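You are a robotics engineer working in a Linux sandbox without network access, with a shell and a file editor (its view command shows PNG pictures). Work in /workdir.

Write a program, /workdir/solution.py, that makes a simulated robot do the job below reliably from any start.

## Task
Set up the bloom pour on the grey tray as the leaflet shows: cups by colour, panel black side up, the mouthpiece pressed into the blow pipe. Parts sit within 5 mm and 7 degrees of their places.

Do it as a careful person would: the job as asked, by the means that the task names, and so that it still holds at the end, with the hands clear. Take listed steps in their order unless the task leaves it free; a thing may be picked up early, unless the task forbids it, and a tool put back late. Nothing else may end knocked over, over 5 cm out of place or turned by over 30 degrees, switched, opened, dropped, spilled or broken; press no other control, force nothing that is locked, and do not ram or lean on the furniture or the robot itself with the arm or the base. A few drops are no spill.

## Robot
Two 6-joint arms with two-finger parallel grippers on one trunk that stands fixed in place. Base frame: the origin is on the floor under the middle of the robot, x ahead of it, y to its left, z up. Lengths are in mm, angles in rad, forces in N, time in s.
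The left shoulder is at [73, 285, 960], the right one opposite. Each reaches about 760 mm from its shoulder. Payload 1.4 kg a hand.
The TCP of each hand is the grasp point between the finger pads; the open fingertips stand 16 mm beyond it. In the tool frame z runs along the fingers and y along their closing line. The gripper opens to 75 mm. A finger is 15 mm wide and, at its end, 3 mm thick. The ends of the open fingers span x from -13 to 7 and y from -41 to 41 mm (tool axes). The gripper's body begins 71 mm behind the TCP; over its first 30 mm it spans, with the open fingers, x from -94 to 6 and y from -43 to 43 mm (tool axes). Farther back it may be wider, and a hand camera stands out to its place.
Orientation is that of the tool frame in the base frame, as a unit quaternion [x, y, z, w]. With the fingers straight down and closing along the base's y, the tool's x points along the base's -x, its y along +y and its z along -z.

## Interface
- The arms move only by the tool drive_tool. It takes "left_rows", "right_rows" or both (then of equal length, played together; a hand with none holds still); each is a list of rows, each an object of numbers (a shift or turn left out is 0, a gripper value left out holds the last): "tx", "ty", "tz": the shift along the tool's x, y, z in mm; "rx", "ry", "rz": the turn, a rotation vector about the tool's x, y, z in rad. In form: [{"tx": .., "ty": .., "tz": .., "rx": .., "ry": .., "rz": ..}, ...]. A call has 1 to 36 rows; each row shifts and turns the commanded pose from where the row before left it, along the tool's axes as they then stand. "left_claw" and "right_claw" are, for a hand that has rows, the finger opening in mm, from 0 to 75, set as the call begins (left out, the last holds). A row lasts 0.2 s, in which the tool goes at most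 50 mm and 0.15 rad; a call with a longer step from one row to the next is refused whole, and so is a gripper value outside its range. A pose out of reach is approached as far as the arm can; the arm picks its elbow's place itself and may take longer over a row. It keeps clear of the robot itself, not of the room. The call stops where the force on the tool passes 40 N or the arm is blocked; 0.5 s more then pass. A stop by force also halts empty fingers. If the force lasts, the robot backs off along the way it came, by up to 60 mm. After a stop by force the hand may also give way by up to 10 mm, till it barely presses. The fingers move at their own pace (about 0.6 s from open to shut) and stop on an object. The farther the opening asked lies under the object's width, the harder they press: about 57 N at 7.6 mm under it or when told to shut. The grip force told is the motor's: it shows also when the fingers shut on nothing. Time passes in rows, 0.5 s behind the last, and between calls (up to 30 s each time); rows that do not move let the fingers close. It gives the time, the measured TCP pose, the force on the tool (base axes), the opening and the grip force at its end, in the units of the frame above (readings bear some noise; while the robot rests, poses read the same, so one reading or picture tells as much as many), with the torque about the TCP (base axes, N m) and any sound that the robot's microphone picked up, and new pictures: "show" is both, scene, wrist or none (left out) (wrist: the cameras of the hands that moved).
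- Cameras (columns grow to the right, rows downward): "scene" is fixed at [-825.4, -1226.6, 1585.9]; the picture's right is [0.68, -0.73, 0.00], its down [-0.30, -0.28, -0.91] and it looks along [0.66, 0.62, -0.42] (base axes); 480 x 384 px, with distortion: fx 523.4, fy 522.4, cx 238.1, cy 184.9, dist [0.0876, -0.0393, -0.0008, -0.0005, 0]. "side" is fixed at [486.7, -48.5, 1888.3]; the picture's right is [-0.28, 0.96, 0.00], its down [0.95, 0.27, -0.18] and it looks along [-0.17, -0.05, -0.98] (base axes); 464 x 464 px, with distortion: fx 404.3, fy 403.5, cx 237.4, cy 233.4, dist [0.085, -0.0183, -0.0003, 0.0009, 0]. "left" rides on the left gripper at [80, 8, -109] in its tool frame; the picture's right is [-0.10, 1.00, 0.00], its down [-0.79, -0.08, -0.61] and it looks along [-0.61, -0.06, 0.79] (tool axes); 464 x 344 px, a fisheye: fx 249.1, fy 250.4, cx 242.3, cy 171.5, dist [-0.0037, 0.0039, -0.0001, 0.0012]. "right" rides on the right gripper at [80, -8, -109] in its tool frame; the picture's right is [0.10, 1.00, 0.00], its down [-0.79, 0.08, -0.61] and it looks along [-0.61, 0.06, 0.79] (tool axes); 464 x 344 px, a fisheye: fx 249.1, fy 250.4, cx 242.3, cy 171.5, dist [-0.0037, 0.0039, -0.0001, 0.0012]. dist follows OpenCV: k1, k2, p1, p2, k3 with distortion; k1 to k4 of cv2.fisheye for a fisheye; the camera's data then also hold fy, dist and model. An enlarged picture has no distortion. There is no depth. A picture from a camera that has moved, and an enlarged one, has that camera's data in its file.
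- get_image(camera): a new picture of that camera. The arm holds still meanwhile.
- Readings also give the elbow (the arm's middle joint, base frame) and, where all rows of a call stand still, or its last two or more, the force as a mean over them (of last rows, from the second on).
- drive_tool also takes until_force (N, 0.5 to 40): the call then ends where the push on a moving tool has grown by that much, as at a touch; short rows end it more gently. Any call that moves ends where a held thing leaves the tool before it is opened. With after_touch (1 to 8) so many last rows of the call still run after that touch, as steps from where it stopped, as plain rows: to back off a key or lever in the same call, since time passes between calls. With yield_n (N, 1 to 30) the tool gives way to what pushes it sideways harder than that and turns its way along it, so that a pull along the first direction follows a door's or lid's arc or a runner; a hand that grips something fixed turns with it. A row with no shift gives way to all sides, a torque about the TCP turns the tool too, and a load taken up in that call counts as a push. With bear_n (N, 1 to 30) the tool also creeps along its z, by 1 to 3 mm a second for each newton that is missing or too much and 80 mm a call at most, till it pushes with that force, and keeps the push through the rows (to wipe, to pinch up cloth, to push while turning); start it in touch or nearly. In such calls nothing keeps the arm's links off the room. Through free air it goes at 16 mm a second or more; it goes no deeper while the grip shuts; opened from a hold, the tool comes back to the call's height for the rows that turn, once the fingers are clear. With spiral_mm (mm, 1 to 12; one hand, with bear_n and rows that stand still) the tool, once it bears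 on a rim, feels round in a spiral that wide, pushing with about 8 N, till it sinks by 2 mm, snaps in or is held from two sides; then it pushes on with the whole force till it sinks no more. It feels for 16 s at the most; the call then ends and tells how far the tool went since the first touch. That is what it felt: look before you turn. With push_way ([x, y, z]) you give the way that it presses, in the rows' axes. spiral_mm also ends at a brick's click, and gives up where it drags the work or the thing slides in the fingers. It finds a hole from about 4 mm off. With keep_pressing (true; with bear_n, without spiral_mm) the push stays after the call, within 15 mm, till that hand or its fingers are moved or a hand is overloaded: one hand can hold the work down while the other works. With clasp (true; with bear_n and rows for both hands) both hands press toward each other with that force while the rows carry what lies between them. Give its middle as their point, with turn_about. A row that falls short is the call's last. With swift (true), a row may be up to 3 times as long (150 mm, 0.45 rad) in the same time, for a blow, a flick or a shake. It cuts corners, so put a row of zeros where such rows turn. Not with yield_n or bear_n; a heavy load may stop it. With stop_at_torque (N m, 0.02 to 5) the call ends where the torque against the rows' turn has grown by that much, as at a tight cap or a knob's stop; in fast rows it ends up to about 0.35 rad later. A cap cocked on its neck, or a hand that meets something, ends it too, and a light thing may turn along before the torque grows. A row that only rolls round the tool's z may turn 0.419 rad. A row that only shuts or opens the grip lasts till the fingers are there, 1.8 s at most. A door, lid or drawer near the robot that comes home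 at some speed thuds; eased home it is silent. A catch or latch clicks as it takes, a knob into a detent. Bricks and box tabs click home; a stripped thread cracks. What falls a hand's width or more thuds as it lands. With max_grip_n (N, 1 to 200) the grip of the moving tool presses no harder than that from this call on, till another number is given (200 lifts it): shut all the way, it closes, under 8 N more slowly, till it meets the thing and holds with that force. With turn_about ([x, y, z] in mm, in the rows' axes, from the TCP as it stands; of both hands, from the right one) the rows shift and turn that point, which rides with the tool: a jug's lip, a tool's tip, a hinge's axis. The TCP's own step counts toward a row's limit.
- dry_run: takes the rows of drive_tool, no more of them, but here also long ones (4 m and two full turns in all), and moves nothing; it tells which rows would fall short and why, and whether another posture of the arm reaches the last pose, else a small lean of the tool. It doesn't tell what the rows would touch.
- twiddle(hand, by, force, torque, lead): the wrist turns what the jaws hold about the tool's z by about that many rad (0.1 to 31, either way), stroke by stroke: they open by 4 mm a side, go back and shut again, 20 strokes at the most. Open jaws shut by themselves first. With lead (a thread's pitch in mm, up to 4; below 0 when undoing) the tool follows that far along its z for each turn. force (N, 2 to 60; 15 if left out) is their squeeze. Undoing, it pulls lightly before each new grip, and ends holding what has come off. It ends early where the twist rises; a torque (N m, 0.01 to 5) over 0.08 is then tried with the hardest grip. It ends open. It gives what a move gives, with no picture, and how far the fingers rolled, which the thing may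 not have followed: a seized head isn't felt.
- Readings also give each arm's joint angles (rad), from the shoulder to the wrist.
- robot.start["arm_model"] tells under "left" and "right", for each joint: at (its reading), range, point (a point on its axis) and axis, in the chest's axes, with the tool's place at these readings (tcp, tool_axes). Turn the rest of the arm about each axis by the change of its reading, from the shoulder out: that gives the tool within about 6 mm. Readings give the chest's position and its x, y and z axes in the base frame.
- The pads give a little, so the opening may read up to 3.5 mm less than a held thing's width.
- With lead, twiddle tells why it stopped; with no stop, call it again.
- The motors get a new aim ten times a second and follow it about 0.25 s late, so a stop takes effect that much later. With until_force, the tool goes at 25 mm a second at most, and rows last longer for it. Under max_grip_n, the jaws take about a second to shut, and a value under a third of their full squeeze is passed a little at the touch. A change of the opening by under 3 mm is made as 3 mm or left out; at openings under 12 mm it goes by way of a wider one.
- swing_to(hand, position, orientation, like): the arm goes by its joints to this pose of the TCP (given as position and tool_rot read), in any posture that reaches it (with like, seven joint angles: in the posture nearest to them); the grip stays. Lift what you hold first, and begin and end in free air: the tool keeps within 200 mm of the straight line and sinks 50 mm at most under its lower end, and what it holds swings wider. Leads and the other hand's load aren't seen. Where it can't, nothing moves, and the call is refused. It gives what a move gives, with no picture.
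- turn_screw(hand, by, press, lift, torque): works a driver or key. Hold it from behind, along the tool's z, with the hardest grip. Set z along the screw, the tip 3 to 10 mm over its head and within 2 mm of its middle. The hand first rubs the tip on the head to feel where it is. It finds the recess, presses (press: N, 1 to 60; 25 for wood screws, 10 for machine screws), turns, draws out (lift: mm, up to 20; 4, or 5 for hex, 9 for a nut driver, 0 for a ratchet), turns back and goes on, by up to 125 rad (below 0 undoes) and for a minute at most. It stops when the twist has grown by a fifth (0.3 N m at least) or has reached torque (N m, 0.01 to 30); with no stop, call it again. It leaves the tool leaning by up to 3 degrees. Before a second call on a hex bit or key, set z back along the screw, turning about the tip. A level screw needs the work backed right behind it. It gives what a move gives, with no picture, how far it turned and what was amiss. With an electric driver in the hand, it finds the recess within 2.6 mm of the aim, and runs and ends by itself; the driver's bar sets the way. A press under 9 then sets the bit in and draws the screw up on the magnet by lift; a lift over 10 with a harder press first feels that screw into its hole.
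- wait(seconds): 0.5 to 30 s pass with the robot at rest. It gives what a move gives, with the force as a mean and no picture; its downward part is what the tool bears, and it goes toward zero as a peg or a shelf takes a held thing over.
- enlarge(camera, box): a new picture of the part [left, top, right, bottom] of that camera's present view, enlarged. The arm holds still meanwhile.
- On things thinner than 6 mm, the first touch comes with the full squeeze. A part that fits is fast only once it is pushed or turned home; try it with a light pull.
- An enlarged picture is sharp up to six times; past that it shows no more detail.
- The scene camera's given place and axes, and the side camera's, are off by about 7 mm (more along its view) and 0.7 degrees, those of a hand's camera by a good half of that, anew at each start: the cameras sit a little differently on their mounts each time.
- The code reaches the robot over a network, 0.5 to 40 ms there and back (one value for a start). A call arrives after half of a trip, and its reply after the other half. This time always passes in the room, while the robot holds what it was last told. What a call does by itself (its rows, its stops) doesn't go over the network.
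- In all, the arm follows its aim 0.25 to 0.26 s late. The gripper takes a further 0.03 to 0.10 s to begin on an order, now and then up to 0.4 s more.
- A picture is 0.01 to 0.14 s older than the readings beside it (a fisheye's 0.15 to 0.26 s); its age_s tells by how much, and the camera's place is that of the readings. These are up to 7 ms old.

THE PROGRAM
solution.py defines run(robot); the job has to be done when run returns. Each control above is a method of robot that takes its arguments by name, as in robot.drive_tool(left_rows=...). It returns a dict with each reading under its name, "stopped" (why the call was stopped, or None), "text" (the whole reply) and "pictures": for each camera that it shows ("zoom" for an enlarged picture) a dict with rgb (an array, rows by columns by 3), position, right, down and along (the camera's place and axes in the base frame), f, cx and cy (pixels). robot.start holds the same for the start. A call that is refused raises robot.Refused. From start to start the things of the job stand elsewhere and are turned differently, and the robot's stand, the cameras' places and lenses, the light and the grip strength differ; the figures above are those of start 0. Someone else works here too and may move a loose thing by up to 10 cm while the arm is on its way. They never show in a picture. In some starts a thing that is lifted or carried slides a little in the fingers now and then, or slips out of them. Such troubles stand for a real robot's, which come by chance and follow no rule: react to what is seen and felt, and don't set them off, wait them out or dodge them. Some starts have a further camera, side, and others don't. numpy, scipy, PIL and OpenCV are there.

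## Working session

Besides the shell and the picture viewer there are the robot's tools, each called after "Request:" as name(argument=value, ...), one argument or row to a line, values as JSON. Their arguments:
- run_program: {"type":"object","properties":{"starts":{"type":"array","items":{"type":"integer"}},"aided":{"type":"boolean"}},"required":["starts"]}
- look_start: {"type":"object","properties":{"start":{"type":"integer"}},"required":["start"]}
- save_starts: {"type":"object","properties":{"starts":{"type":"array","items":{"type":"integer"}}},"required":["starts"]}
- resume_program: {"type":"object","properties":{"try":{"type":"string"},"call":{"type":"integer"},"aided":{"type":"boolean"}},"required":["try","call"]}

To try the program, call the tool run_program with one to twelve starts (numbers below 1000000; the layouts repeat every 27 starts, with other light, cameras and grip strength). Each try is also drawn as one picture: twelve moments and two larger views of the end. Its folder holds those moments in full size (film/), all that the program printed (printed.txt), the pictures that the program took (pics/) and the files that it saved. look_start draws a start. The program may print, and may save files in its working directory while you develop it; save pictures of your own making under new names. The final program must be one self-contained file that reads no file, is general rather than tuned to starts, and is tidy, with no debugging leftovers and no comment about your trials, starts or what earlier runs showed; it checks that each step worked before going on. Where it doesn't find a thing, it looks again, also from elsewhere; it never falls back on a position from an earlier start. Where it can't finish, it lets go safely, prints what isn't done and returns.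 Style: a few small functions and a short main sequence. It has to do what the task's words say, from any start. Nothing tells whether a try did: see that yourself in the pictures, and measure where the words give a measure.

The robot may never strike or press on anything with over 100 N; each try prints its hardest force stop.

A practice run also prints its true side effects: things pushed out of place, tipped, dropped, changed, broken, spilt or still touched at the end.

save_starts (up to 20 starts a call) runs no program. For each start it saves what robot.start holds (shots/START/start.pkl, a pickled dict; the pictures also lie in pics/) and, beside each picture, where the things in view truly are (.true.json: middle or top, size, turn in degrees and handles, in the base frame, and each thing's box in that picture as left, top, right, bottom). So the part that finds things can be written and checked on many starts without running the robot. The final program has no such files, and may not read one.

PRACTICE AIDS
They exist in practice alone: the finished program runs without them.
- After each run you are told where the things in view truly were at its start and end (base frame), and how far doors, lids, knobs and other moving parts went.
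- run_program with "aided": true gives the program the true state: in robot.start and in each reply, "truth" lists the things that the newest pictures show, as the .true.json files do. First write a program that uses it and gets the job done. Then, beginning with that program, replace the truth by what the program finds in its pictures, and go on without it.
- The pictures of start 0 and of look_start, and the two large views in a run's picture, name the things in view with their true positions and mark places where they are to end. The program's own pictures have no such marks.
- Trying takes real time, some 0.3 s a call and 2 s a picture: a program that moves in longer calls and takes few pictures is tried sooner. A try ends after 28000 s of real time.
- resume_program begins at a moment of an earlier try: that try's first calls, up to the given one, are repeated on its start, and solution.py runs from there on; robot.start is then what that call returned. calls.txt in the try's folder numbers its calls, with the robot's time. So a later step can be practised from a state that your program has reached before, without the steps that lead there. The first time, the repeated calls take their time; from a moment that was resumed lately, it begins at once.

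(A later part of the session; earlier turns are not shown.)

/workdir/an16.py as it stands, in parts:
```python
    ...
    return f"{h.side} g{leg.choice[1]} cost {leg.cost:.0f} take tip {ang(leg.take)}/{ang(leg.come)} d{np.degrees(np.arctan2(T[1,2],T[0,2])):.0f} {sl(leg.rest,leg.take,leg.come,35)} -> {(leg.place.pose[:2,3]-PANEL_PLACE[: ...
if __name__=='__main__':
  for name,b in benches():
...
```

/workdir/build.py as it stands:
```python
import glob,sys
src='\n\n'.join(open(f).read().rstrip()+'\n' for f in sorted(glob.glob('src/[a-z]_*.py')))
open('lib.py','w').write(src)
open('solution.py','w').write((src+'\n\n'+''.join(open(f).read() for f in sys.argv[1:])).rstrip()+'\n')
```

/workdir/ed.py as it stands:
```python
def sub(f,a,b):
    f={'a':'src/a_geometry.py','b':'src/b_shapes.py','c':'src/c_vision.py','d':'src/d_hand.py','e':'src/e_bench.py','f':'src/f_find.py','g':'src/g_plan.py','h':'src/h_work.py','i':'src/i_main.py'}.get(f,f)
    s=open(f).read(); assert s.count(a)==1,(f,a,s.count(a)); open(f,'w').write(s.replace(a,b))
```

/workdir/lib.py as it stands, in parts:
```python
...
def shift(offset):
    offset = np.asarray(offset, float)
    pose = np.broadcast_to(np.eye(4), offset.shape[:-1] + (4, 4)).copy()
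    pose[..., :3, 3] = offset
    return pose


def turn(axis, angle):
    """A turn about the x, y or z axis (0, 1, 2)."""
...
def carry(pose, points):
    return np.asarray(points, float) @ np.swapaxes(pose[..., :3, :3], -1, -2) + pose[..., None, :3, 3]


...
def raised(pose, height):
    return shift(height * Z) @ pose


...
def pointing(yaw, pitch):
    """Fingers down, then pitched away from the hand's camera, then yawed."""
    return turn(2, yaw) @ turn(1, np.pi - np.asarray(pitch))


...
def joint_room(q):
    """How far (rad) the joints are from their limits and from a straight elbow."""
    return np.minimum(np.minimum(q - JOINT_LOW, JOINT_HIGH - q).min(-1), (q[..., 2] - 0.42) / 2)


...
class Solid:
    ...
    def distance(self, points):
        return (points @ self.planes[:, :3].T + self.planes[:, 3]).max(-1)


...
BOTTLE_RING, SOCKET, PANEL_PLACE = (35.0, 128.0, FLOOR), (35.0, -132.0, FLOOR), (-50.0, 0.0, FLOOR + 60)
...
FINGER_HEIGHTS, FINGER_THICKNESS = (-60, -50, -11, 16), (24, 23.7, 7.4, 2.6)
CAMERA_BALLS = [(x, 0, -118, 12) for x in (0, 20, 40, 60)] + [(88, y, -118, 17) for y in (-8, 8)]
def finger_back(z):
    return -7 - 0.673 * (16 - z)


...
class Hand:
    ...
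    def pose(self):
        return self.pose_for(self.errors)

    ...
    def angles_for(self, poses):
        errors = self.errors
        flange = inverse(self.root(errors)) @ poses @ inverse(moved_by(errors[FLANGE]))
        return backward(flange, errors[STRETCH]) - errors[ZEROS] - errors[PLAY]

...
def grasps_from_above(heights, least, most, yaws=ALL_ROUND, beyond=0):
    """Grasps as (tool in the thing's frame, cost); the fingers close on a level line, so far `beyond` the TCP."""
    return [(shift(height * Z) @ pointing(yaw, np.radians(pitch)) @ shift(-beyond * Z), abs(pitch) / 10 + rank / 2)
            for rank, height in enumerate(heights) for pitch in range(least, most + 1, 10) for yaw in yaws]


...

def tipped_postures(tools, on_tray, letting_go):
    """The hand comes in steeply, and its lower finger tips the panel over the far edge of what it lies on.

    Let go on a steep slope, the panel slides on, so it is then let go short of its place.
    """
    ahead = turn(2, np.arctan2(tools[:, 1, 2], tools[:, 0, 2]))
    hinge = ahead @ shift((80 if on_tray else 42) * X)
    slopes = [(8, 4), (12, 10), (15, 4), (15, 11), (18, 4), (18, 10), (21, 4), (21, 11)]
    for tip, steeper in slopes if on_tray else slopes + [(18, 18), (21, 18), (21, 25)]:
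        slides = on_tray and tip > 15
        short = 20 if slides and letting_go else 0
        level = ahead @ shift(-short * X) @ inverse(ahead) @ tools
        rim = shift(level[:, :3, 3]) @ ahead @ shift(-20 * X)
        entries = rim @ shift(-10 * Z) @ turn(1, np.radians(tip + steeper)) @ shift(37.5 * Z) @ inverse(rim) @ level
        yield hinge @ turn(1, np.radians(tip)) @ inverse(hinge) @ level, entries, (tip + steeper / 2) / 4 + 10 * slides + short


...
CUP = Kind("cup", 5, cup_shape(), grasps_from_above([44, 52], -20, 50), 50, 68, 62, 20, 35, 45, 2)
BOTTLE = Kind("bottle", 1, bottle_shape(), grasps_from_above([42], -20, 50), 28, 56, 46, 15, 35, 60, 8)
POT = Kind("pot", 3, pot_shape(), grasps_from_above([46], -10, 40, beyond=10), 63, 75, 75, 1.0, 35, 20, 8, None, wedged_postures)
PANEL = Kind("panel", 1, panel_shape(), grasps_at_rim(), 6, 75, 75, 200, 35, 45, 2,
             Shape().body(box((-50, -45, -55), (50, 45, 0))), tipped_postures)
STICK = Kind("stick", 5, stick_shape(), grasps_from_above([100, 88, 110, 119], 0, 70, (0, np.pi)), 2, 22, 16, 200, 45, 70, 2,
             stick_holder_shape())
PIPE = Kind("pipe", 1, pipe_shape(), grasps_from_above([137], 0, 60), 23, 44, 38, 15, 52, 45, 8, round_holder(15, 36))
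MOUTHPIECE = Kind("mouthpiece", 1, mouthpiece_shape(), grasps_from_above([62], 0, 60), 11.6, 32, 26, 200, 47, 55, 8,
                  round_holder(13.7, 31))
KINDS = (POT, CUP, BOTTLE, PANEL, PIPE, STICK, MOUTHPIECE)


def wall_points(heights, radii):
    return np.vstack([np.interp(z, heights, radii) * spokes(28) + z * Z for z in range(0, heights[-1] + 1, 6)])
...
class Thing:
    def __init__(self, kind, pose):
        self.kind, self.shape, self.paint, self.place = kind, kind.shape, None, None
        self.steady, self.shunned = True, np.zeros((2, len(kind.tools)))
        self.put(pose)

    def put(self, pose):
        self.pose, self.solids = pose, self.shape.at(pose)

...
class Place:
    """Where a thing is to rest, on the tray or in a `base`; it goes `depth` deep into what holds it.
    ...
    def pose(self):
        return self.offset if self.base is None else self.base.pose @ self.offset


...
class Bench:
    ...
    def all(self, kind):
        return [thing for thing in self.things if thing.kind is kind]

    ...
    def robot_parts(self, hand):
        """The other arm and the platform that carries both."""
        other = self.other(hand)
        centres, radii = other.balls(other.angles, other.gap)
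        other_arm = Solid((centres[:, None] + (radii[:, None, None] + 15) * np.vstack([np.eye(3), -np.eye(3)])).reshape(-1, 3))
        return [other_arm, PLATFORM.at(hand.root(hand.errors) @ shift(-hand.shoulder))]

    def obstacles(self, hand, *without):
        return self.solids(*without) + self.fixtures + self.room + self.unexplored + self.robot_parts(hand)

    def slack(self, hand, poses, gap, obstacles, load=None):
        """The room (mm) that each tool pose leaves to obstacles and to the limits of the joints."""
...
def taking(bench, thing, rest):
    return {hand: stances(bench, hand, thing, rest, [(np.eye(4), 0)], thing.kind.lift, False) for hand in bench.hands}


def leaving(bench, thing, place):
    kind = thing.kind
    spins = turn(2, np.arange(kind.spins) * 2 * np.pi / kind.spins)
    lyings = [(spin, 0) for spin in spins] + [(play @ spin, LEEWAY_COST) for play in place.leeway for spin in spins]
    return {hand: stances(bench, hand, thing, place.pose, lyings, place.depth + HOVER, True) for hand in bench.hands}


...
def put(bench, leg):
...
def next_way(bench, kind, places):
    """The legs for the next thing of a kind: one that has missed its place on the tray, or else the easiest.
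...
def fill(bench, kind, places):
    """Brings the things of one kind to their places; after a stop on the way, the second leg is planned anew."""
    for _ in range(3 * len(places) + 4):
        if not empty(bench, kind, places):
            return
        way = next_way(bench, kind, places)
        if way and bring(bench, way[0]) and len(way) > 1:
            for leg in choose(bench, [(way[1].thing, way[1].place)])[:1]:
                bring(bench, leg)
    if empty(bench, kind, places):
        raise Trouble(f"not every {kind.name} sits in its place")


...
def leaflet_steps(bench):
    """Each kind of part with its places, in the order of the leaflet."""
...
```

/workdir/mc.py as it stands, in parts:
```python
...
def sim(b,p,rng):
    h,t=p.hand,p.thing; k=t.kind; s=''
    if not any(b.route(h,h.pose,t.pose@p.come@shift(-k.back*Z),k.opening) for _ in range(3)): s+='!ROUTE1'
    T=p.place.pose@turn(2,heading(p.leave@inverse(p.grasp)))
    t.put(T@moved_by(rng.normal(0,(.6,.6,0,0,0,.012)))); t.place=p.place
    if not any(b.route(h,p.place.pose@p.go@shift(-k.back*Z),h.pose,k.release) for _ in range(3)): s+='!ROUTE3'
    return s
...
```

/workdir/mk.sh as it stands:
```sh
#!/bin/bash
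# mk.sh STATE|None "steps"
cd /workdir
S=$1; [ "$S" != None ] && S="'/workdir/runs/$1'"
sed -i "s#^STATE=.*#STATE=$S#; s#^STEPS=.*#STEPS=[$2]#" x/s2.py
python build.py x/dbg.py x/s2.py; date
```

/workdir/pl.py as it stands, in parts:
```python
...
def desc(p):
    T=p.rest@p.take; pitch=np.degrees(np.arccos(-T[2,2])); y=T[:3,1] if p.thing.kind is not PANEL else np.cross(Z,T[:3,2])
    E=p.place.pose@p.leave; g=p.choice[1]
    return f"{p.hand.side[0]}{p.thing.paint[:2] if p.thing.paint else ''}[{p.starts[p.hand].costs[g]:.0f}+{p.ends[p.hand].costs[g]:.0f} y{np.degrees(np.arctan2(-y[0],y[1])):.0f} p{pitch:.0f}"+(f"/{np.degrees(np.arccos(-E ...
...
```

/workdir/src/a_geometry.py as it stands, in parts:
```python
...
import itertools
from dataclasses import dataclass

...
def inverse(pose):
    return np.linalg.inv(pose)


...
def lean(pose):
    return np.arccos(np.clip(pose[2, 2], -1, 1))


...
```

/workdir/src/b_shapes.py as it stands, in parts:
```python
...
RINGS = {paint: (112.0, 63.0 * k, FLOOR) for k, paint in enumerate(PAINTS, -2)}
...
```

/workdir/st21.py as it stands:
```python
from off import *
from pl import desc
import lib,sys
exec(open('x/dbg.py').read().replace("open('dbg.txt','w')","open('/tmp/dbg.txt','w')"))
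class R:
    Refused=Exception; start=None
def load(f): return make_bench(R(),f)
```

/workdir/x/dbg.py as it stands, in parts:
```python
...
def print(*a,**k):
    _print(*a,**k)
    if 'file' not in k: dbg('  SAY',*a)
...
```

View /workdir/v/a.png

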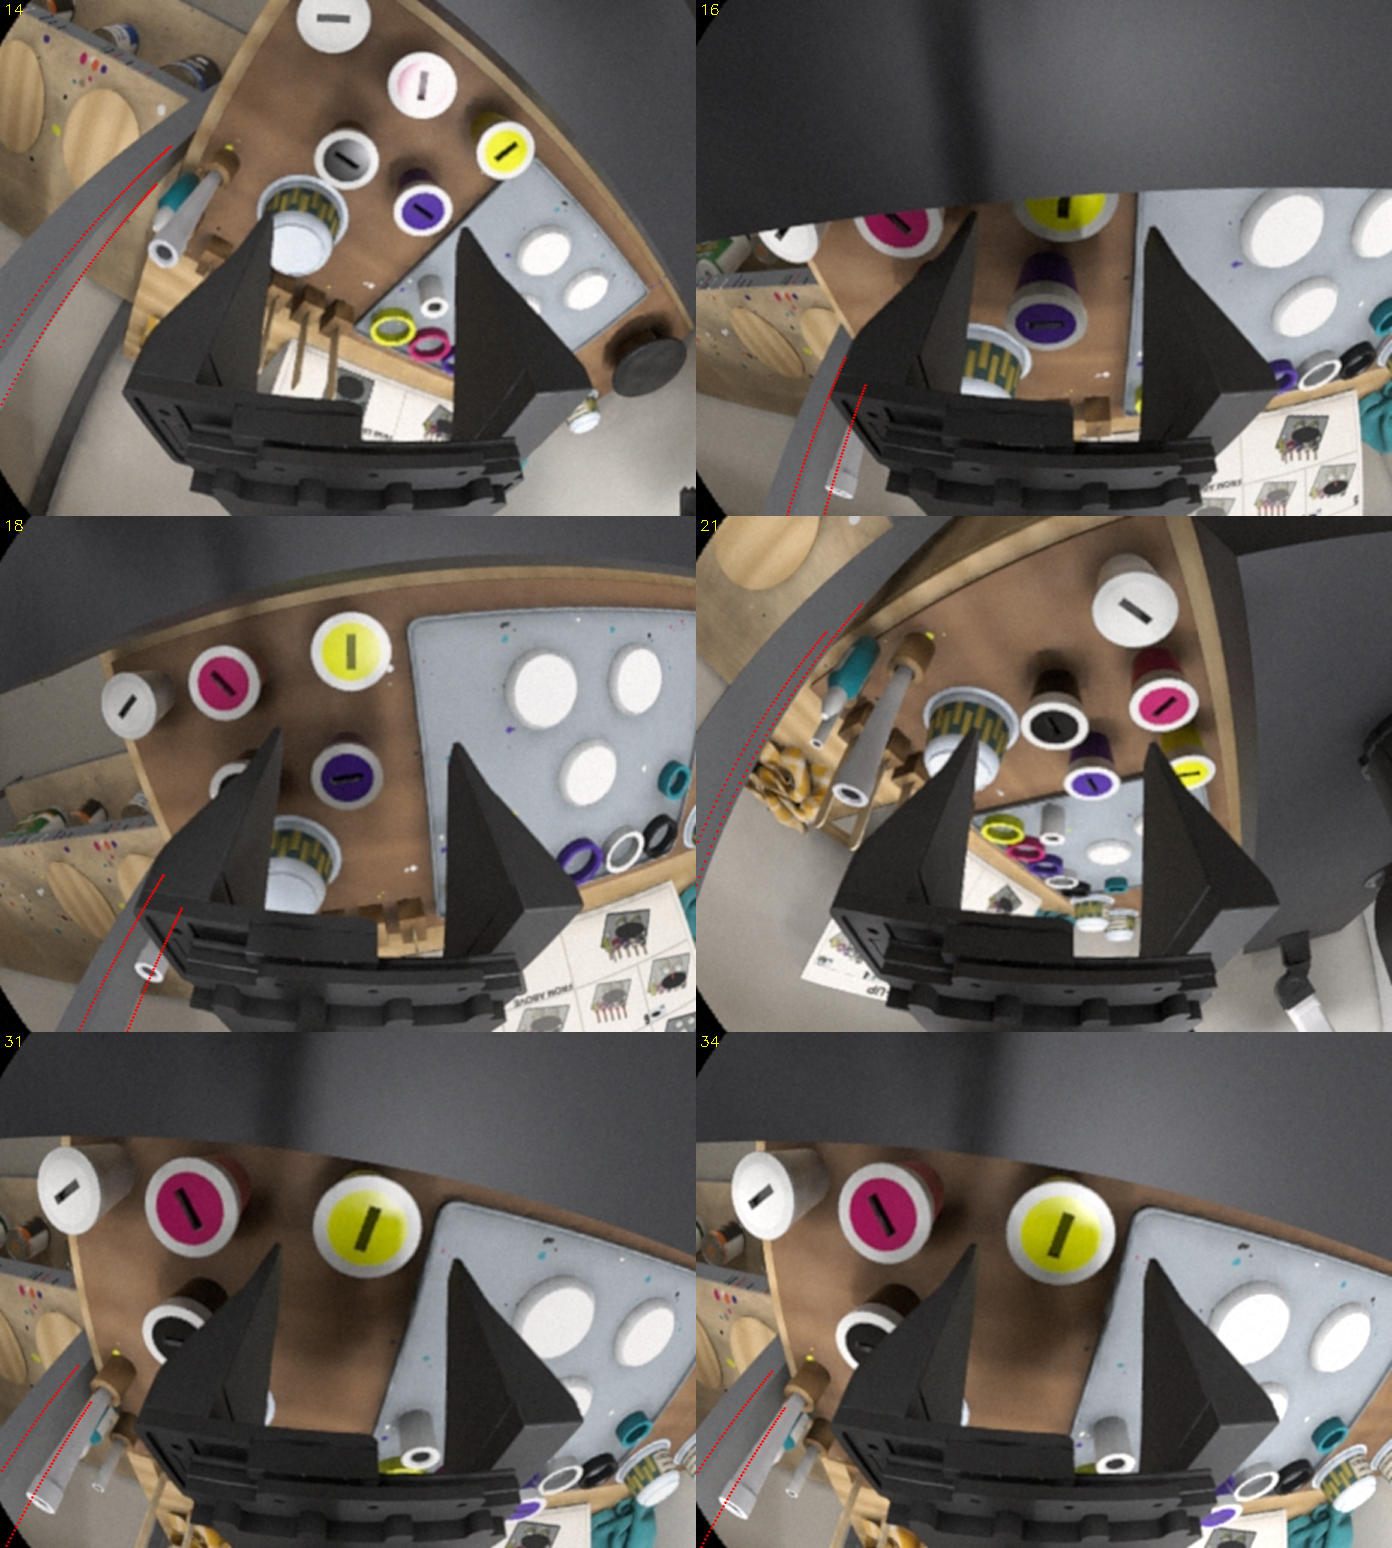

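```bash
cd /workdir; cat > an13.py <<'E'
from st21 import *
b=load('runs/077_start23/state386.pkl')
for t in b.all(CUP): t.put(shift(RINGS[t.paint]))
t=b.all(BOTTLE)[0]; h=b.hands[1]
print([(str(x),x.pose[:2,3].round()) for x in b.things if x.pose[1,3]<-280])
obs=b.obstacles(h,t)
if __name__=='__main__':
 for height,beyond,gap in ((42,8,40),(66,0,28),(66,8,28)):
  for roll in (-20,-12,-6,0,6,12,20):
    G=[(y,p) for p in range(-50,91,10) for y in range(0,360,5)]
    T=np.array([t.pose@shift(height*Z)@turn(2,np.radians(y))@turn(0,np.radians(roll))@pointing(0,np.radians(p))@shift(-beyond*Z) for y,p in G])
    s=np.full(len(T),16.)
    for P in (T,raised(T,35),raised(T,17),T@shift(-20*Z),T@shift(-40*Z)):
        k=s>-6; s[k]=np.minimum(s[k],b.slack(h,P[k],gap,obs))
    print(height,beyond,gap,roll,[(*G[k],float(round(s[k],1))) for k in np.argsort(-s)[:4]])
E
python an13.py; cat /tmp/mc_panel.txt; sed -n 236,265p src/b_shapes.py
```

```text
[('pot', array([  45., -297.])), ('bottle', array([  77., -416.])), ('pipe', array([  34., -392.])), ('stick', array([ 139., -315.])), ('stick', array([ 139., -356.])), ('mouthpiece', array([ 109., -400.]))]
42 8 40 -20 [(230, 10, -5.2), (130, -10, -5.2), (225, -10, -5.6), (125, 0, -5.7)]
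42 8 40 -12 [(15, 0, -3.8), (235, 10, -3.9), (10, 0, -4.0), (130, -10, -4.0)]
42 8 40 -6 [(25, -10, -4.8), (25, -20, -5.1), (25, 0, -5.5), (20, 0, -6.0)]
42 8 40 0 [(235, 0, -3.5), (230, -10, -5.7), (70, -50, -6.3), (130, 0, -6.4)]
42 8 40 6 [(125, 10, -3.9), (130, 0, -4.4), (120, 20, -4.8), (235, 0, -5.7)]
42 8 40 12 [(135, -10, -5.1), (225, -40, -5.9), (225, -50, -6.0), (355, 70, -6.3)]
42 8 40 20 [(135, 0, -4.8), (305, -50, -6.4), (55, -20, -6.6), (340, 70, -6.7)]
66 0 28 -20 [(10, 10, -3.8), (130, -10, -5.1), (230, 10, -5.2), (125, 0, -5.3)]
66 0 28 -12 [(15, 10, -3.0), (235, 10, -3.9), (130, -10, -4.1), (20, 10, -4.8)]
66 0 28 -6 [(25, -20, -4.5), (25, -10, -4.9), (25, 0, -5.8), (20, 0, -6.1)]
66 0 28 0 [(235, 0, -3.5), (135, -20, -5.7), (230, -10, -5.9), (115, 30, -6.2)]
66 0 28 6 [(125, 10, -3.8), (130, 0, -4.5), (235, 0, -5.6), (240, 10, -5.9)]
66 0 28 12 [(135, -10, -5.5), (120, 30, -6.2), (125, 20, -6.3), (130, 10, -6.4)]
66 0 28 20 [(135, 0, -5.0), (225, -50, -5.2), (125, -30, -5.5), (255, 30, -6.1)]
66 8 28 -20 [(355, 20, -3.7), (35, 10, -4.0), (335, 20, -4.1), (310, 40, -4.2)]
66 8 28 -12 [(20, 10, -1.1), (15, 10, -1.2), (10, 10, -1.8), (25, 10, -2.0)]
66 8 28 -6 [(25, -10, -4.0), (25, -20, -4.0), (25, 0, -5.0), (285, 40, -5.3)]
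66 8 28 0 [(235, 0, -3.5), (30, -20, -4.8), (105, -30, -5.2), (230, -10, -5.7)]
66 8 28 6 [(110, -30, -3.4), (125, 10, -3.9), (130, 0, -4.4), (120, 20, -4.8)]
66 8 28 12 [(120, -30, -4.7), (125, 10, -5.0), (135, -10, -5.1), (120, 10, -5.1)]
66 8 28 20 [(130, -30, -3.0), (225, -50, -3.8), (135, 0, -4.8), (125, -30, -5.2)]
0 0 (0, 0) t8 panel r[20+13 y96 p69/82]
0 1 (0, 0) t8 panel r[16+16 y100 p69/75]
2 0 (0, 50) t9 panel r[17+10 y86 p69/75]
2 1 (0, 50) t9 panel r[16+16 y100 p69/75]
1 0 (100, 150) t3 panel r[10+10 y86 p78/82]
1 1 (100, 150) t2 panel r[10+9 y86 p78/82]
3 0 (50, 0) t2 panel r[11+9 y76 p78/75]
3 1 (50, 0) t2 panel r[11+7 y76 p78/82]
            levels = zip(FINGER_HEIGHTS[part], FINGER_THICKNESS[part])
            shape.body(np.array([point(x, depth, z) for z, thick in levels for x in (7, finger_back(z)) for depth in (0, thick)]))
        shape.line(point(7, 2.6, 16), point(7, 7.4, -11), sign * Y, DARK).line(point(7, 7.4, -11), point(7, 23.7, -50), sign * Y, DARK)
        shape.line(point(-7, 0, 16), point(finger_back(-40), 0, -40), -X, DARK)
        shape.line(point(7, 0, 16), point(7, 2, 16), Z, DARK, 1.0)
    return shape


def gripper_balls(gap):
    """Balls (x, y, z, radius) that fill the gripper, its camera and its motor, in the tool's frame."""
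    balls = []
    for z in (14.7, 10, 5, 0, -5, -11, -18, -26, -35, -44, -52):
        radius = np.interp(z, FINGER_HEIGHTS, FINGER_THICKNESS) / 2
        count = int((7 - finger_back(z)) / max(6, 1.6 * radius)) + 1
        balls += [(x, sign * (gap / 2 + radius), z, radius)
                  for x in np.linspace(7 - radius, finger_back(z) + radius, count) for sign in (-1, 1)]
    balls += [(x, y, z, 13) for x in (-83, -63, -44, -24, -4) for y in (-32, -11, 11, 32) for z in (-70, -88)]
    balls += [(-44, 0, z, 30) for z in (-110, -130, -150, -170)]
    return np.array(balls + CAMERA_BALLS)


def arm_balls(root, angles, gap):
    """Centres and radii of balls that fill the forearm, the wrist link and the gripper."""
    forearm = np.array([(-60, 0, z, 34) for z in range(45, 246, 40)])
    wrist = np.array([(0, 0, 37, 30), (0, 0, 74, 32), (-48, 0, 74, 36), (-66, 0, 74, 36)])
    groups = [forearm, wrist, gripper_balls(gap)]
    centres = [carry(root @ link, group[:, :3]) for link, group in zip(link_frames(angles), groups)]
    return np.concatenate(centres, -2), np.vstack(groups)[:, 3]
```

```bash
cd /workdir; cat > an18.py <<'E'
from an13 import *
near=[x for x in b.things if x.pose[1,3]<-280 and x is not t]
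def best(obs):
  out=[]
  for height,beyond,gap in ((42,0,56),(42,0,40),(66,0,28),(66,8,28)):
    G=[(y,p) for p in range(-30,91,10) for y in range(0,360,5)]
    T=np.array([t.pose@shift(height*Z)@pointing(np.radians(y),np.radians(p))@shift(-beyond*Z) for y,p in G])
    s=np.full(len(T),16.)
    for P in (T,raised(T,35),raised(T,17),T@shift(-20*Z),T@shift(-40*Z),T@shift(-60*Z)):
        k=s>-3; s[k]=np.minimum(s[k],b.slack(h,P[k],gap,obs))
    k=s.argmax(); out.append((height,beyond,gap,*G[k],float(round(s[k],1))))
  return out
for x in near: print(x,best(b.obstacles(h,t,x)))
print('sticks',best(b.obstacles(h,t,*b.all(STICK))))
E
python an18.py; cat /tmp/mc_panel.txt | tail -6
```

```text
[('pot', array([  45., -297.])), ('bottle', array([  77., -416.])), ('pipe', array([  34., -392.])), ('stick', array([ 139., -315.])), ('stick', array([ 139., -356.])), ('mouthpiece', array([ 109., -400.]))]
pot [(42, 0, 56, 250, 30, -3.3), (42, 0, 40, 250, 30, -3.3), (66, 0, 28, 250, 30, -3.3), (66, 8, 28, 320, -30, -3.1)]
pipe [(42, 0, 56, 250, 30, -3.3), (42, 0, 40, 335, 60, -2.2), (66, 0, 28, 335, 60, 8.2), (66, 8, 28, 335, 60, 10.8)]
stick [(42, 0, 56, 250, 30, -3.3), (42, 0, 40, 250, 30, -3.3), (66, 0, 28, 250, 30, -3.3), (66, 8, 28, 320, -30, -3.1)]
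stick [(42, 0, 56, 250, 30, -3.3), (42, 0, 40, 50, -10, -3.0), (66, 0, 28, 50, -10, -3.0), (66, 8, 28, 320, -30, -3.1)]
mouthpiece [(42, 0, 56, 250, 30, -3.3), (42, 0, 40, 250, 30, -3.3), (66, 0, 28, 250, 30, -3.3), (66, 8, 28, 320, -30, -3.1)]
sticks [(42, 0, 56, 250, 30, -3.3), (42, 0, 40, 50, -10, -3.0), (66, 0, 28, 50, -10, -3.0), (66, 8, 28, 320, -30, -3.1)]
6 0 (100, 100) t4 panel r[11+8 y76 p78/82]
6 1 (100, 100) t3 panel r[11+7 y76 p78/82]
7 0 (50, 50) t2 panel r[11+9 y76 p78/75]
7 1 (50, 50) t2 panel r[9+9 y63 p75/75]
26 0 (100, 50) t2 panel r[11+7 y76 p78/82]
26 1 (100, 50) t2 panel r[11+7 y76 p78/82]
```

```bash
cd /workdir; cat > an18.py <<'E'
from an13 import *
pipe=b.all(PIPE)[0]
obs=b.obstacles(h,t,pipe)
for height,beyond,gap in ((42,8,44),(42,8,40),(42,8,38),(44,11,40),(30,8,40),(66,10,28)):
    G=[(y,p) for p in range(-30,91,10) for y in range(0,360,5)]
    T=np.array([t.pose@shift(height*Z)@pointing(np.radians(y),np.radians(p))@shift(-beyond*Z) for y,p in G])
    s=np.full(len(T),16.)
    for P in (T,raised(T,35),raised(T,17),T@shift(-20*Z),T@shift(-40*Z),T@shift(-60*Z)):
        k=s>-3; s[k]=np.minimum(s[k],b.slack(h,P[k],gap,obs))
    print(height,beyond,gap,[(*G[k],float(round(s[k],1))) for k in np.argsort(-s)[:7]])
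for kind in (PIPE,):
    st=taking(b,pipe,pipe.pose)[h]; en=leaving(b,pipe,Place(shift(SOCKET),40,.8))[h]
    c=st.costs+en.costs+PIPE.costs; g=c.argmin(); print('pipe',c[g],st.costs[g],en.costs[g])
E
python an18.py; (nohup python mc.py all 1 24 25 26 20 22 > /tmp/mc_all.txt 2>&1 &)
```

```text
[('pot', array([  45., -297.])), ('bottle', array([  77., -416.])), ('pipe', array([  34., -392.])), ('stick', array([ 139., -315.])), ('stick', array([ 139., -356.])), ('mouthpiece', array([ 109., -400.]))]
42 8 44 [(350, 60, 1.7), (345, 60, 0.2), (355, 60, -0.1), (340, 60, -1.1), (335, 50, -1.3), (335, 60, -2.1), (330, 50, -2.1)]
42 8 40 [(350, 60, 2.0), (345, 60, 1.4), (340, 60, 0.3), (355, 60, -0.1), (330, 50, -0.3), (335, 60, -0.3), (335, 50, -0.5)]
42 8 38 [(350, 60, 2.0), (345, 60, 2.0), (340, 60, 1.1), (330, 50, 0.7), (335, 60, 0.6), (330, 60, 0.3), (355, 60, -0.1)]
44 11 40 [(350, 60, 4.3), (345, 60, 3.4), (340, 60, 2.1), (335, 50, 1.2), (355, 60, 1.0), (335, 60, 1.0), (330, 50, 0.6)]
30 8 40 [(330, 50, -2.0), (335, 50, -2.1), (340, 50, -2.6), (40, 80, -3.4), (235, 0, -3.5), (265, 50, -3.5), (90, 60, -3.7)]
66 10 28 [(335, 60, 11.5), (340, 60, 10.8), (345, 60, 7.3), (330, 60, 6.6), (350, 60, 3.9), (330, 50, 3.0), (350, 70, 3.0)]
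pipe 7.07062973001214 3.7081602423288533 3.3624694876832866
```

```bash
cd /workdir; python - <<'E'
import json
d=json.load(open('shots/23/pics/000_side.true.json'))
d=d if isinstance(d,list) else d.get('things',d)
for t in d: print(str(t)[:170])
E
cat /tmp/mc_all.txt | cut -c1-900
```

```text
{'name': 'stand pot', 'centre': [464.0, 236.0, 759.0], 'size': [95.0, 95.0, 61.0], 'yaw': 80.0, 'tilt': 0, 'foot_top_z': [729.0, 790.0], 'box': [111, 228, 149, 264]}
{'name': 'stand pot', 'centre': [442.0, 362.0, 759.0], 'size': [95.0, 95.0, 61.0], 'yaw': 180.0, 'tilt': 0, 'foot_top_z': [729.0, 790.0], 'box': [67, 255, 105, 292]}
{'name': 'primed oval panel', 'centre': [267.0, 302.0, 787.0], 'size': [220.0, 150.0, 6.0], 'yaw': -90.0, 'tilt': 0, 'foot_top_z': [784.0, 790.0], 'box': [83, 290, 175, 3
{'name': 'mixing stick', 'centre': [483.0, -195.0, 794.0], 'size': [18.0, 2.0, 130.0], 'yaw': 0.0, 'tilt': 1, 'foot_top_z': [729.0, 859.0], 'box': [281, 153, 286, 176]}
{'name': 'lidded black paint cup', 'centre': [292.0, -308.0, 754.0], 'size': [50.0, 50.0, 50.0], 'yaw': -90.0, 'tilt': 0, 'foot_top_z': [729.0, 779.0], 'box': [345, 207, 
{'name': 'lidded white paint cup', 'centre': [206.0, -379.0, 754.0], 'size': [50.0, 50.0, 50.0], 'yaw': 121.0, 'tilt': 0, 'foot_top_z': [729.0, 779.0], 'box': [387, 226, 
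{'name': 'stand pot', 'centre': [387.0, -300.0, 759.0], 'size': [95.0, 95.0, 61.0], 'yaw': -80.0, 'tilt': 0, 'foot_top_z': [729.0, 790.0], 'box': [316, 173, 352, 210]}
{'name': 'lidded pink paint cup', 'centre': [209.0, -298.0, 754.0], 'size': [50.0, 50.0, 50.0], 'yaw': 32.0, 'tilt': 0, 'foot_top_z': [729.0, 779.0], 'box': [357, 237, 37
{'name': 'mixing stick', 'centre': [483.0, -318.0, 794.0], 'size': [18.0, 2.0, 130.0], 'yaw': 0.0, 'tilt': 1, 'foot_top_z': [729.0, 859.0], 'box': [323, 135, 332, 158]}
{'name': 'mixing stick', 'centre': [483.0, -236.0, 794.0], 'size': [18.0, 2.0, 130.0], 'yaw': 0.0, 'tilt': 1, 'foot_top_z': [729.0, 859.0], 'box': [295, 147, 302, 170]}
{'name': 'lidded yellow paint cup', 'centre': [206.0, -210.0, 754.0], 'size': [50.0, 50.0, 50.0], 'yaw': 171.0, 'tilt': 0, 'foot_top_z': [729.0, 779.0], 'box': [326, 252,
{'name': 'mixing stick', 'centre': [483.0, -359.0, 794.0], 'size': [18.0, 2.0, 130.0], 'yaw': 0.0, 'tilt': 1, 'foot_top_z': [729.0, 859.0], 'box': [337, 128, 347, 152]}
{'name': 'lidded purple paint cup', 'centre': [292.0, -228.0, 754.0], 'size': [50.0, 50.0, 50.0], 'yaw': -90.0, 'tilt': 0, 'foot_top_z': [729.0, 779.0], 'box': [317, 220,
{'name': 'activator bottle', 'centre': [419.0, -419.0, 771.0], 'size': [28.0, 28.0, 84.0], 'yaw': 90.0, 'tilt': 0, 'foot_top_z': [729.0, 813.0], 'box': [364, 150, 379, 17
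{'name': 'short blow pipe', 'centre': [377.0, -395.0, 802.0], 'size': [23.0, 23.0, 146.0], 'yaw': -180.0, 'tilt': 0, 'foot_top_z': [729.0, 875.0], 'box': [368, 154, 386, 
{'name': 'mixing stick', 'centre': [483.0, -277.0, 794.0], 'size': [18.0, 2.0, 130.0], 'yaw': 0.0, 'tilt': 1, 'foot_top_z': [729.0, 859.0], 'box': [309, 140, 318, 163]}
```

```bash
cd /workdir; cat > an19.py <<'E'
from an13 import *
import lib
def balls(gap):
    out = []
    for z in (14.7, 10, 5, 0, -5, -11, -18, -26, -35, -44, -52,-60):
        radius = np.interp(z, FINGER_HEIGHTS, FINGER_THICKNESS) / 2
        count = int((7 - finger_back(z)) / max(6, 1.6 * radius)) + 1
        out += [(x, sign * (gap / 2 + radius), z, radius) for x in np.linspace(7 - radius, finger_back(z) + radius, count) for sign in (-1, 1)]
    out += [(x, y, z, 5) for x in np.linspace(-89,1,10) for y in np.linspace(-38,38,9) for z in (-76,-86,-96) if z==-76 or abs(y)>37 or x in(-89,1)]
    out += [(-44, 0, z, 30) for z in (-110, -130, -150, -170)]
    return np.array(out + CAMERA_BALLS)
names=[(str(x),s) for x in b.things if x is not t and x.pose[1,3]<-250 for s in x.solids]+[('holder',s) for s in b.holders if s.low[1]<-300]+[('room%d'%i,s) for i,s in enumerate(b.room)]
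def clear(P,gap):
    B=balls(gap); c=carry(P,B[:,:3]); r=B[:,3]
    out=[]
    for n,s in names:
        d=np.full(c.shape[:2],20.); k=((c>s.low-50)&(c<s.high+50)).all(-1)
        if k.any(): d[k]=s.distance(c[k])-np.broadcast_to(r,k.shape)[k]
        out.append(d.min(1))
    return np.array(out)
for height,beyond,gap in ((70,11,26),):
  for roll in (-12,-6,0,6,12):
    G=np.array([(y,p) for p in range(-50,71,10) for y in range(0,360,5)])
    T=np.array([t.pose@shift(height*Z)@turn(2,np.radians(y))@turn(0,np.radians(roll))@pointing(0,np.radians(p))@shift(-beyond*Z) for y,p in G])
    k=joint_room(h.angles_for(T))>.02; T,G=T[k],G[k]
    k=clear(T,gap).min(0)>-2; T,G=T[k],G[k]
    if not len(T): continue
    C=np.min([clear(P,gap) for P in (T,raised(T,35),raised(T,17),T@shift(-20*Z),T@shift(-40*Z))],0); s=C.min(0)
    print(roll,[(*G[k].tolist(),float(round(s[k],1)),names[C[:,k].argmin()][0],float(round(b.slack(h,T[k:k+1],gap,b.robot_parts(h))[0]))) for k in np.argsort(-s)[:5]])
E
python an19.py; cut -c1-700 /tmp/mc_all.txt
```

```text
[('pot', array([  45., -297.])), ('bottle', array([  77., -416.])), ('pipe', array([  34., -392.])), ('stick', array([ 139., -315.])), ('stick', array([ 139., -356.])), ('mouthpiece', array([ 109., -400.]))]
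-12 [(40, 0, 10.9, 'mouthpiece', 16.0), (45, 0, 9.7, 'pipe', 16.0), (35, 0, 9.1, 'mouthpiece', 16.0), (25, 10, 7.4, 'pipe', 16.0), (20, 10, 6.7, 'mouthpiece', 16.0)]
-6 [(50, 0, 5.2, 'room2', 16.0), (45, 0, 4.1, 'room2', 16.0), (45, -10, 3.9, 'stick', 16.0), (50, -10, 3.9, 'stick', 16.0), (55, 0, 3.7, 'pipe', 16.0)]
0 [(45, -10, 2.1, 'room2', 16.0), (50, -10, 2.0, 'room2', 16.0), (110, -40, 1.5, 'pipe', 16.0), (105, -30, 1.1, 'pipe', 16.0), (285, 60, 0.4, 'pipe', 16.0)]
6 [(110, -30, 1.5, 'mouthpiece', 16.0), (115, -40, 1.2, 'pipe', 16.0), (110, -40, 1.1, 'mouthpiece', 16.0), (345, 70, -1.0, 'pipe', 10.0), (115, -30, -1.0, 'pipe', 16.0)]
12 [(120, -40, 1.7, 'pipe', 16.0), (115, -40, 1.0, 'mouthpiece', 16.0), (120, -30, 1.0, 'mouthpiece', 16.0), (125, 0, 0.5, 'pipe', 4.0), (115, -30, 0.5, 'mouthpiece', 16.0)]
24 0 (50, 50) t38 cup rpi[4+4 y-73 p20] lbl[3+4 y-60 p40] rye[6+4 y90 p10] lpu[3+4 y-75 p30] rwh[4+4 y58 p0] lwh[4+6 y48 p0] | bottle r[4+5 y-48 p40] | pot l[3+3 y-2 p10] r[4+3 y85 p10] l[4+5 y52 p40] | panel r[9+8 y63 p75/75] | stick -192>127:l[6+6 y-0 p60 h100] -315>61:r[6+5 y-0 p60 h100] -274>-1:r[5+4 y-0 p50 h110] -233>-63:r[3+4 y-0 p40 h100] -356>-127:r[4+5 y-0 p20 h100] | pipe r[4+4 y45 p0] | mouthpiece r[4+3 y-90 p40]
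25 0 (50, 50) t22 cup lpu[4+4 y-60 p20] rye[4+4 y60 p10] rpi[7+4 y75 p20] lbl[3+4 y-60 p40] rwh[10+5 y60 p40] | bottle r[4+5 y-45 p40] | pot l[4+3 y5 p0] r[4+3 y85 p10] l[4+3 y-15 p0] | panel r[11+9 y66 p72/75] | stick -192>126:l[6+6 y-0 p60 h100] -274>63:r[6+5 y-0 p60 h100] -233>1:r[3+4 y-0 p50 h100] -315>-64:r[4+4 y-0 p40 h119] -356>-126:r[4+5 y-0 p20 h100] | pipe r[4+4 y30 p0] | mouthpiece r[4+4 y-90 p40]
```

```bash
cd /workdir; cat > an20.py <<'E'
from an13 import *
for height,beyond,gap in ((70,11,26),(70,12,26)):
  for roll in (-18,-15,-12,-9):
    G=[(y,p) for p in range(-20,31,5) for y in range(0,70,5)]
    T=np.array([t.pose@shift(height*Z)@pointing(np.radians(y),np.radians(p))@turn(0,-np.radians(roll))@shift(-beyond*Z) for y,p in G])
    s=np.full(len(T),16.)
    for P in (T,raised(T,35),raised(T,17),T@shift(-30*Z),T@shift(-60*Z)):
        k=s>-6; s[k]=np.minimum(s[k],b.slack(h,P[k],gap,obs))
    print(height,beyond,gap,roll,[(*G[k],float(round(s[k],1))) for k in np.argsort(-s)[:6]])
E
python an20.py; cut -c1-700 /tmp/mc_all.txt | tail -n +3
```

```text
[('pot', array([  45., -297.])), ('bottle', array([  77., -416.])), ('pipe', array([  34., -392.])), ('stick', array([ 139., -315.])), ('stick', array([ 139., -356.])), ('mouthpiece', array([ 109., -400.]))]
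70 11 26 -18 [(25, 10, 0.3), (30, 10, 0.1), (40, 5, 0.0), (5, 15, -0.1), (20, 10, -0.5), (0, 15, -0.7)]
70 11 26 -15 [(20, 10, 2.1), (25, 10, 2.0), (10, 10, 0.9), (15, 10, 0.5), (10, 15, -0.3), (15, 15, -0.3)]
70 11 26 -12 [(20, 10, 2.7), (15, 10, 1.3), (25, 10, 1.0), (15, 5, 0.7), (40, 5, -0.1), (30, 5, -0.4)]
70 11 26 -9 [(20, 0, -0.7), (20, 5, -0.8), (20, 10, -0.8), (40, 5, -1.0), (25, 5, -1.0), (35, 5, -1.1)]
70 12 26 -18 [(25, 10, 1.2), (20, 10, 0.4), (40, 5, 0.3), (30, 10, 0.1), (5, 15, -0.1), (10, 15, -0.2)]
70 12 26 -15 [(20, 10, 2.9), (25, 10, 1.9), (15, 10, 1.5), (10, 10, 1.1), (10, 15, 0.7), (15, 15, 0.7)]
70 12 26 -12 [(20, 10, 3.6), (15, 10, 1.5), (40, 5, 0.9), (25, 10, 0.8), (30, 5, 0.6), (15, 5, 0.6)]
70 12 26 -9 [(20, 5, -0.6), (20, 10, -0.6), (20, 0, -0.7), (20, -5, -0.8), (40, 5, -0.9), (25, 5, -0.9)]
26 0 (100, 50) t30 cup lpu[4+3 y-45 p30] lye[3+4 y-60 p40] rpi[6+4 y60 p30] lbl[3+8 y-60 p50] rwh[8+5 y58 p50] | bottle r[3+5 y-0 p40] | pot l[4+4 y-70 p0] r[3+3 y10 p20] l[4+3 y73 p40] | panel r[11+7 y76 p78/82] | stick -356>-63:r[8+14 y-0 p40 h100s] -192>125:l[8+8 y-0 p70 h88s] -315>-127:r[4+8 y-0 p40 h119s] -127>-192:r[5+4 y87 p40 h110] -274>-127:r[5+5 y-0 p50 h110] -127>63:l[12+7 y-89 p60 h119] -192>-0:r[5+9 y0 p60 h119s] -233>-127:r[3+4 y-0 p50 h100] | pipe r[5+3 y-0 p20] | mouthpiece r[4+3 y-60 p50]
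```

```bash
cd /workdir; grep -n "dataclass" src/a_geometry.py | head -3; grep -n "kind is BOTTLE\|BOTTLE" src/*.py | cut -c1-150; python - <<'E'
from ed import sub
sub('a','from dataclasses import dataclass','from dataclasses import dataclass, replace')
sub('e','''def tipped_postures(''','''def leaning_postures(tools, _, letting_go):
    """The hand may lean aside as it takes a thing by its top, which then tips into line with the pads."""
    for roll in (0,) if letting_go else (0, -0.21, 0.21):
        leant = tools @ shift(12 * Z) @ turn(0, roll) @ shift(-12 * Z)
        yield leant, leant, 20 * abs(roll)


def tipped_postures(''')
sub('e','''KINDS = (POT, CUP, BOTTLE, PANEL, PIPE, STICK, MOUTHPIECE)
''','''KINDS = (POT, CUP, BOTTLE, PANEL, PIPE, STICK, MOUTHPIECE)
BOTTLE_BY_CAP = replace(BOTTLE, grasps=grasps_from_above([69.5], 0, 40, np.radians(np.arange(0, 360, 5)), 12),
                        width=16, opening=26, release=26, postures=leaning_postures)
''')
sub('e','''        self.kind, self.shape, self.paint, self.place = kind, kind.shape, None, None
        self.steady, self.shunned = True, np.zeros((2, len(kind.tools)))
        self.put(pose)
''','''        self.shape, self.paint, self.place, self.steady = kind.shape, None, None, True
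        self.grasp_as(kind)
        self.put(pose)

    def grasp_as(self, kind):
        self.kind, self.shunned = kind, np.zeros((2, len(kind.tools)))
''')
sub('e','''if thing.kind is kind]''','''if thing.kind.name == kind.name]''')
sub('h','''        way = next_way(bench, kind, places)
''','''        way = next_way(bench, kind, places)
        if not way and kind is BOTTLE:
            bench.all(BOTTLE)[0].grasp_as(BOTTLE_BY_CAP)
''')
E
python build.py; cat > an21.py <<'E'
from an13 import *
import time,lib
from mc import sim
for c in b.all(CUP): c.place=Place(c.pose,paint=c.paint)
kind,places=leaflet_steps(b)[1]
rng=np.random.default_rng(0); t0=time.time()
for hh in b.hands: hh.angles=hh.angles_for(hh.rest)
def bring(b,leg):
    print(desc(leg),leg.cost,leg.place.pose[:2,3],np.degrees(lean(leg.take@inverse(leg.grasp))),sim(b,leg,rng),time.time()-t0); return True
lib.bring=bring
lib.fill(b,kind,places)
E
python an21.py; cat x/dbg.py | grep -n "kind" | cut -c1-200; cut -c1-700 /tmp/mc_all.txt | tail -n +4
```

```text
10:from dataclasses import dataclass
src/b_shapes.py:138:BOTTLE_RING, SOCKET, PANEL_PLACE = (35.0, 128.0, FLOOR), (35.0, -132.0, FLOOR), (-50.0, 0.0, FLOOR + 60)
src/b_shapes.py:146:    for (x, y, _), outer, bore, top, tone in holders + [(BOTTLE_RING, 20.8, 15.0, 21.5, TEAL)]:
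src/e_bench.py:85:BOTTLE = Kind("bottle", 1, bottle_shape(), grasps_from_above([42], -20, 50), 28, 56, 46, 15, 35, 60, 8)
src/e_bench.py:94:KINDS = (POT, CUP, BOTTLE, PANEL, PIPE, STICK, MOUTHPIECE)
src/e_bench.py:103:               BOTTLE: (wall_points((0, 54, 84), (14, 14, 4)), 8)}
src/f_find.py:45:        standing = [thing for thing in bench.things if thing.kind in (CUP, POT, BOTTLE) and thing.steady]
src/i_main.py:7:            (BOTTLE, [Place(shift(BOTTLE_RING), 16.5, 0.7)]),
[('pot', array([  45., -297.])), ('bottle', array([  77., -416.])), ('pipe', array([  34., -392.])), ('stick', array([ 139., -315.])), ('stick', array([ 139., -356.])), ('mouthpiece', array([ 109., -400.]))]
r[16+3 y-2 p16] 20.444872084333237 [-65.   0.] 11.848659505579317  40.85494661331177
l[3+3 y-57 p0] 6.713032537535005 [ 35. 128.] 0.0  42.42617344856262
38:def snap(): return [(t.kind.name,t.paint,t.pose) for t in BENCH[0].things] if BENCH else []
60:    mid={'cup':25,'bottle':42,'pot':30,'panel':3,'stick':65,'pipe':73}.get(t.kind.name)
61:    c=[x for x in TRUTH if t.kind.name in x['name'] and (not t.paint or t.paint in x['name'])]
74:    if not(NOW and NOW[0].kind is PANEL and 'truth' in h.robot.start): return
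95:    st=dict(hands=[{k:getattr(h,k) for k in HAND_KEYS} for h in b.hands],things=[(t.kind.name,t.paint,t.pose,t.place and (b.things.index(t.place.base) if t.place.base else -1)) for t in b.things],
20 0 (0, 0) t35 cup rpu[4+4 y53 p0] rye[4+6 y-0 p10] rbl[6+3 y60 p30] rwh[6+6 y19 p10] rpi[4+4 y30 p10] rpi[4+4 y34 p0] | bottle r[4+6 y-106 p0] | pot l[4+3 y5 p0] r[4+3 y85 p10] l[4+3 y-15 p0] | panel r[20+13 y96 p69/82] | stick -274>127:r[4+5 y-0 p40 h119] -315>64:r[4+4 y-0 p30 h119] -356>-0:r[4+4 y-0 p20 h100] -233>-63:r[4+4 y-0 p10 h119] -192>-127:r[4+5 y-0 p0 h100] | pipe r[4+3 y30 p0] | mouthpiece r[4+3 y-90 p40]
22 0 (100, 100) t25 cup lpu[4+4 y-45 p20] lye[3+4 y-60 p40] lbl[4+5 y-30 p40] lpi[3+5 y-75 p30] lwh[3+5 y-60 p50] | bottle r[4+5 y37 p50] | pot l[4+3 y114 p0] r[3+3 y10 p20] l[5+4 y-0 p10] | panel r[11+7 y76 p78/82] | stick -192>127:l[8+10 y-0 p60 h88s] -315>63:r[5+10 y-0 p70 h119s] -233>-1:r[5+7 y-0 p70 h119] -274>-63:r[3+4 y-0 p60 h88] -356>-127:r[6+4 y-0 p50 h100] | pipe r[5+3 y-0 p20] | mouthpiece r[4+3 y-60 p50]
```

```bash
cd /workdir; python - <<'E'
from ed import sub
sub('h','''    """Brings the things of one kind to their places; after a stop on the way, the second leg is planned anew."""
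''','''    """Brings the things of one kind to their places; after a stop on the way, the second leg is planned anew.

    A bottle that is too hemmed in for a grasp round its body is fetched out by its cap.
    """
''')
sub('h','''len(way) > 1:
            for leg''','''len(way) > 1:
            if way[0].thing.kind is BOTTLE_BY_CAP:
                way[0].thing.grasp_as(BOTTLE)
            for leg''')
E
python build.py; python an21.py | tail -2; ./mk.sh None ""; pgrep -fa mc.py
```

```text
r[16+3 y-2 p16] 20.444872084333237 [-65.   0.] 11.848659505579317  41.52511215209961
l[4+7 y-62 p0] 11.014070544008778 [ 35. 128.] 0.0  42.91701865196228
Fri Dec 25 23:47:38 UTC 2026
```

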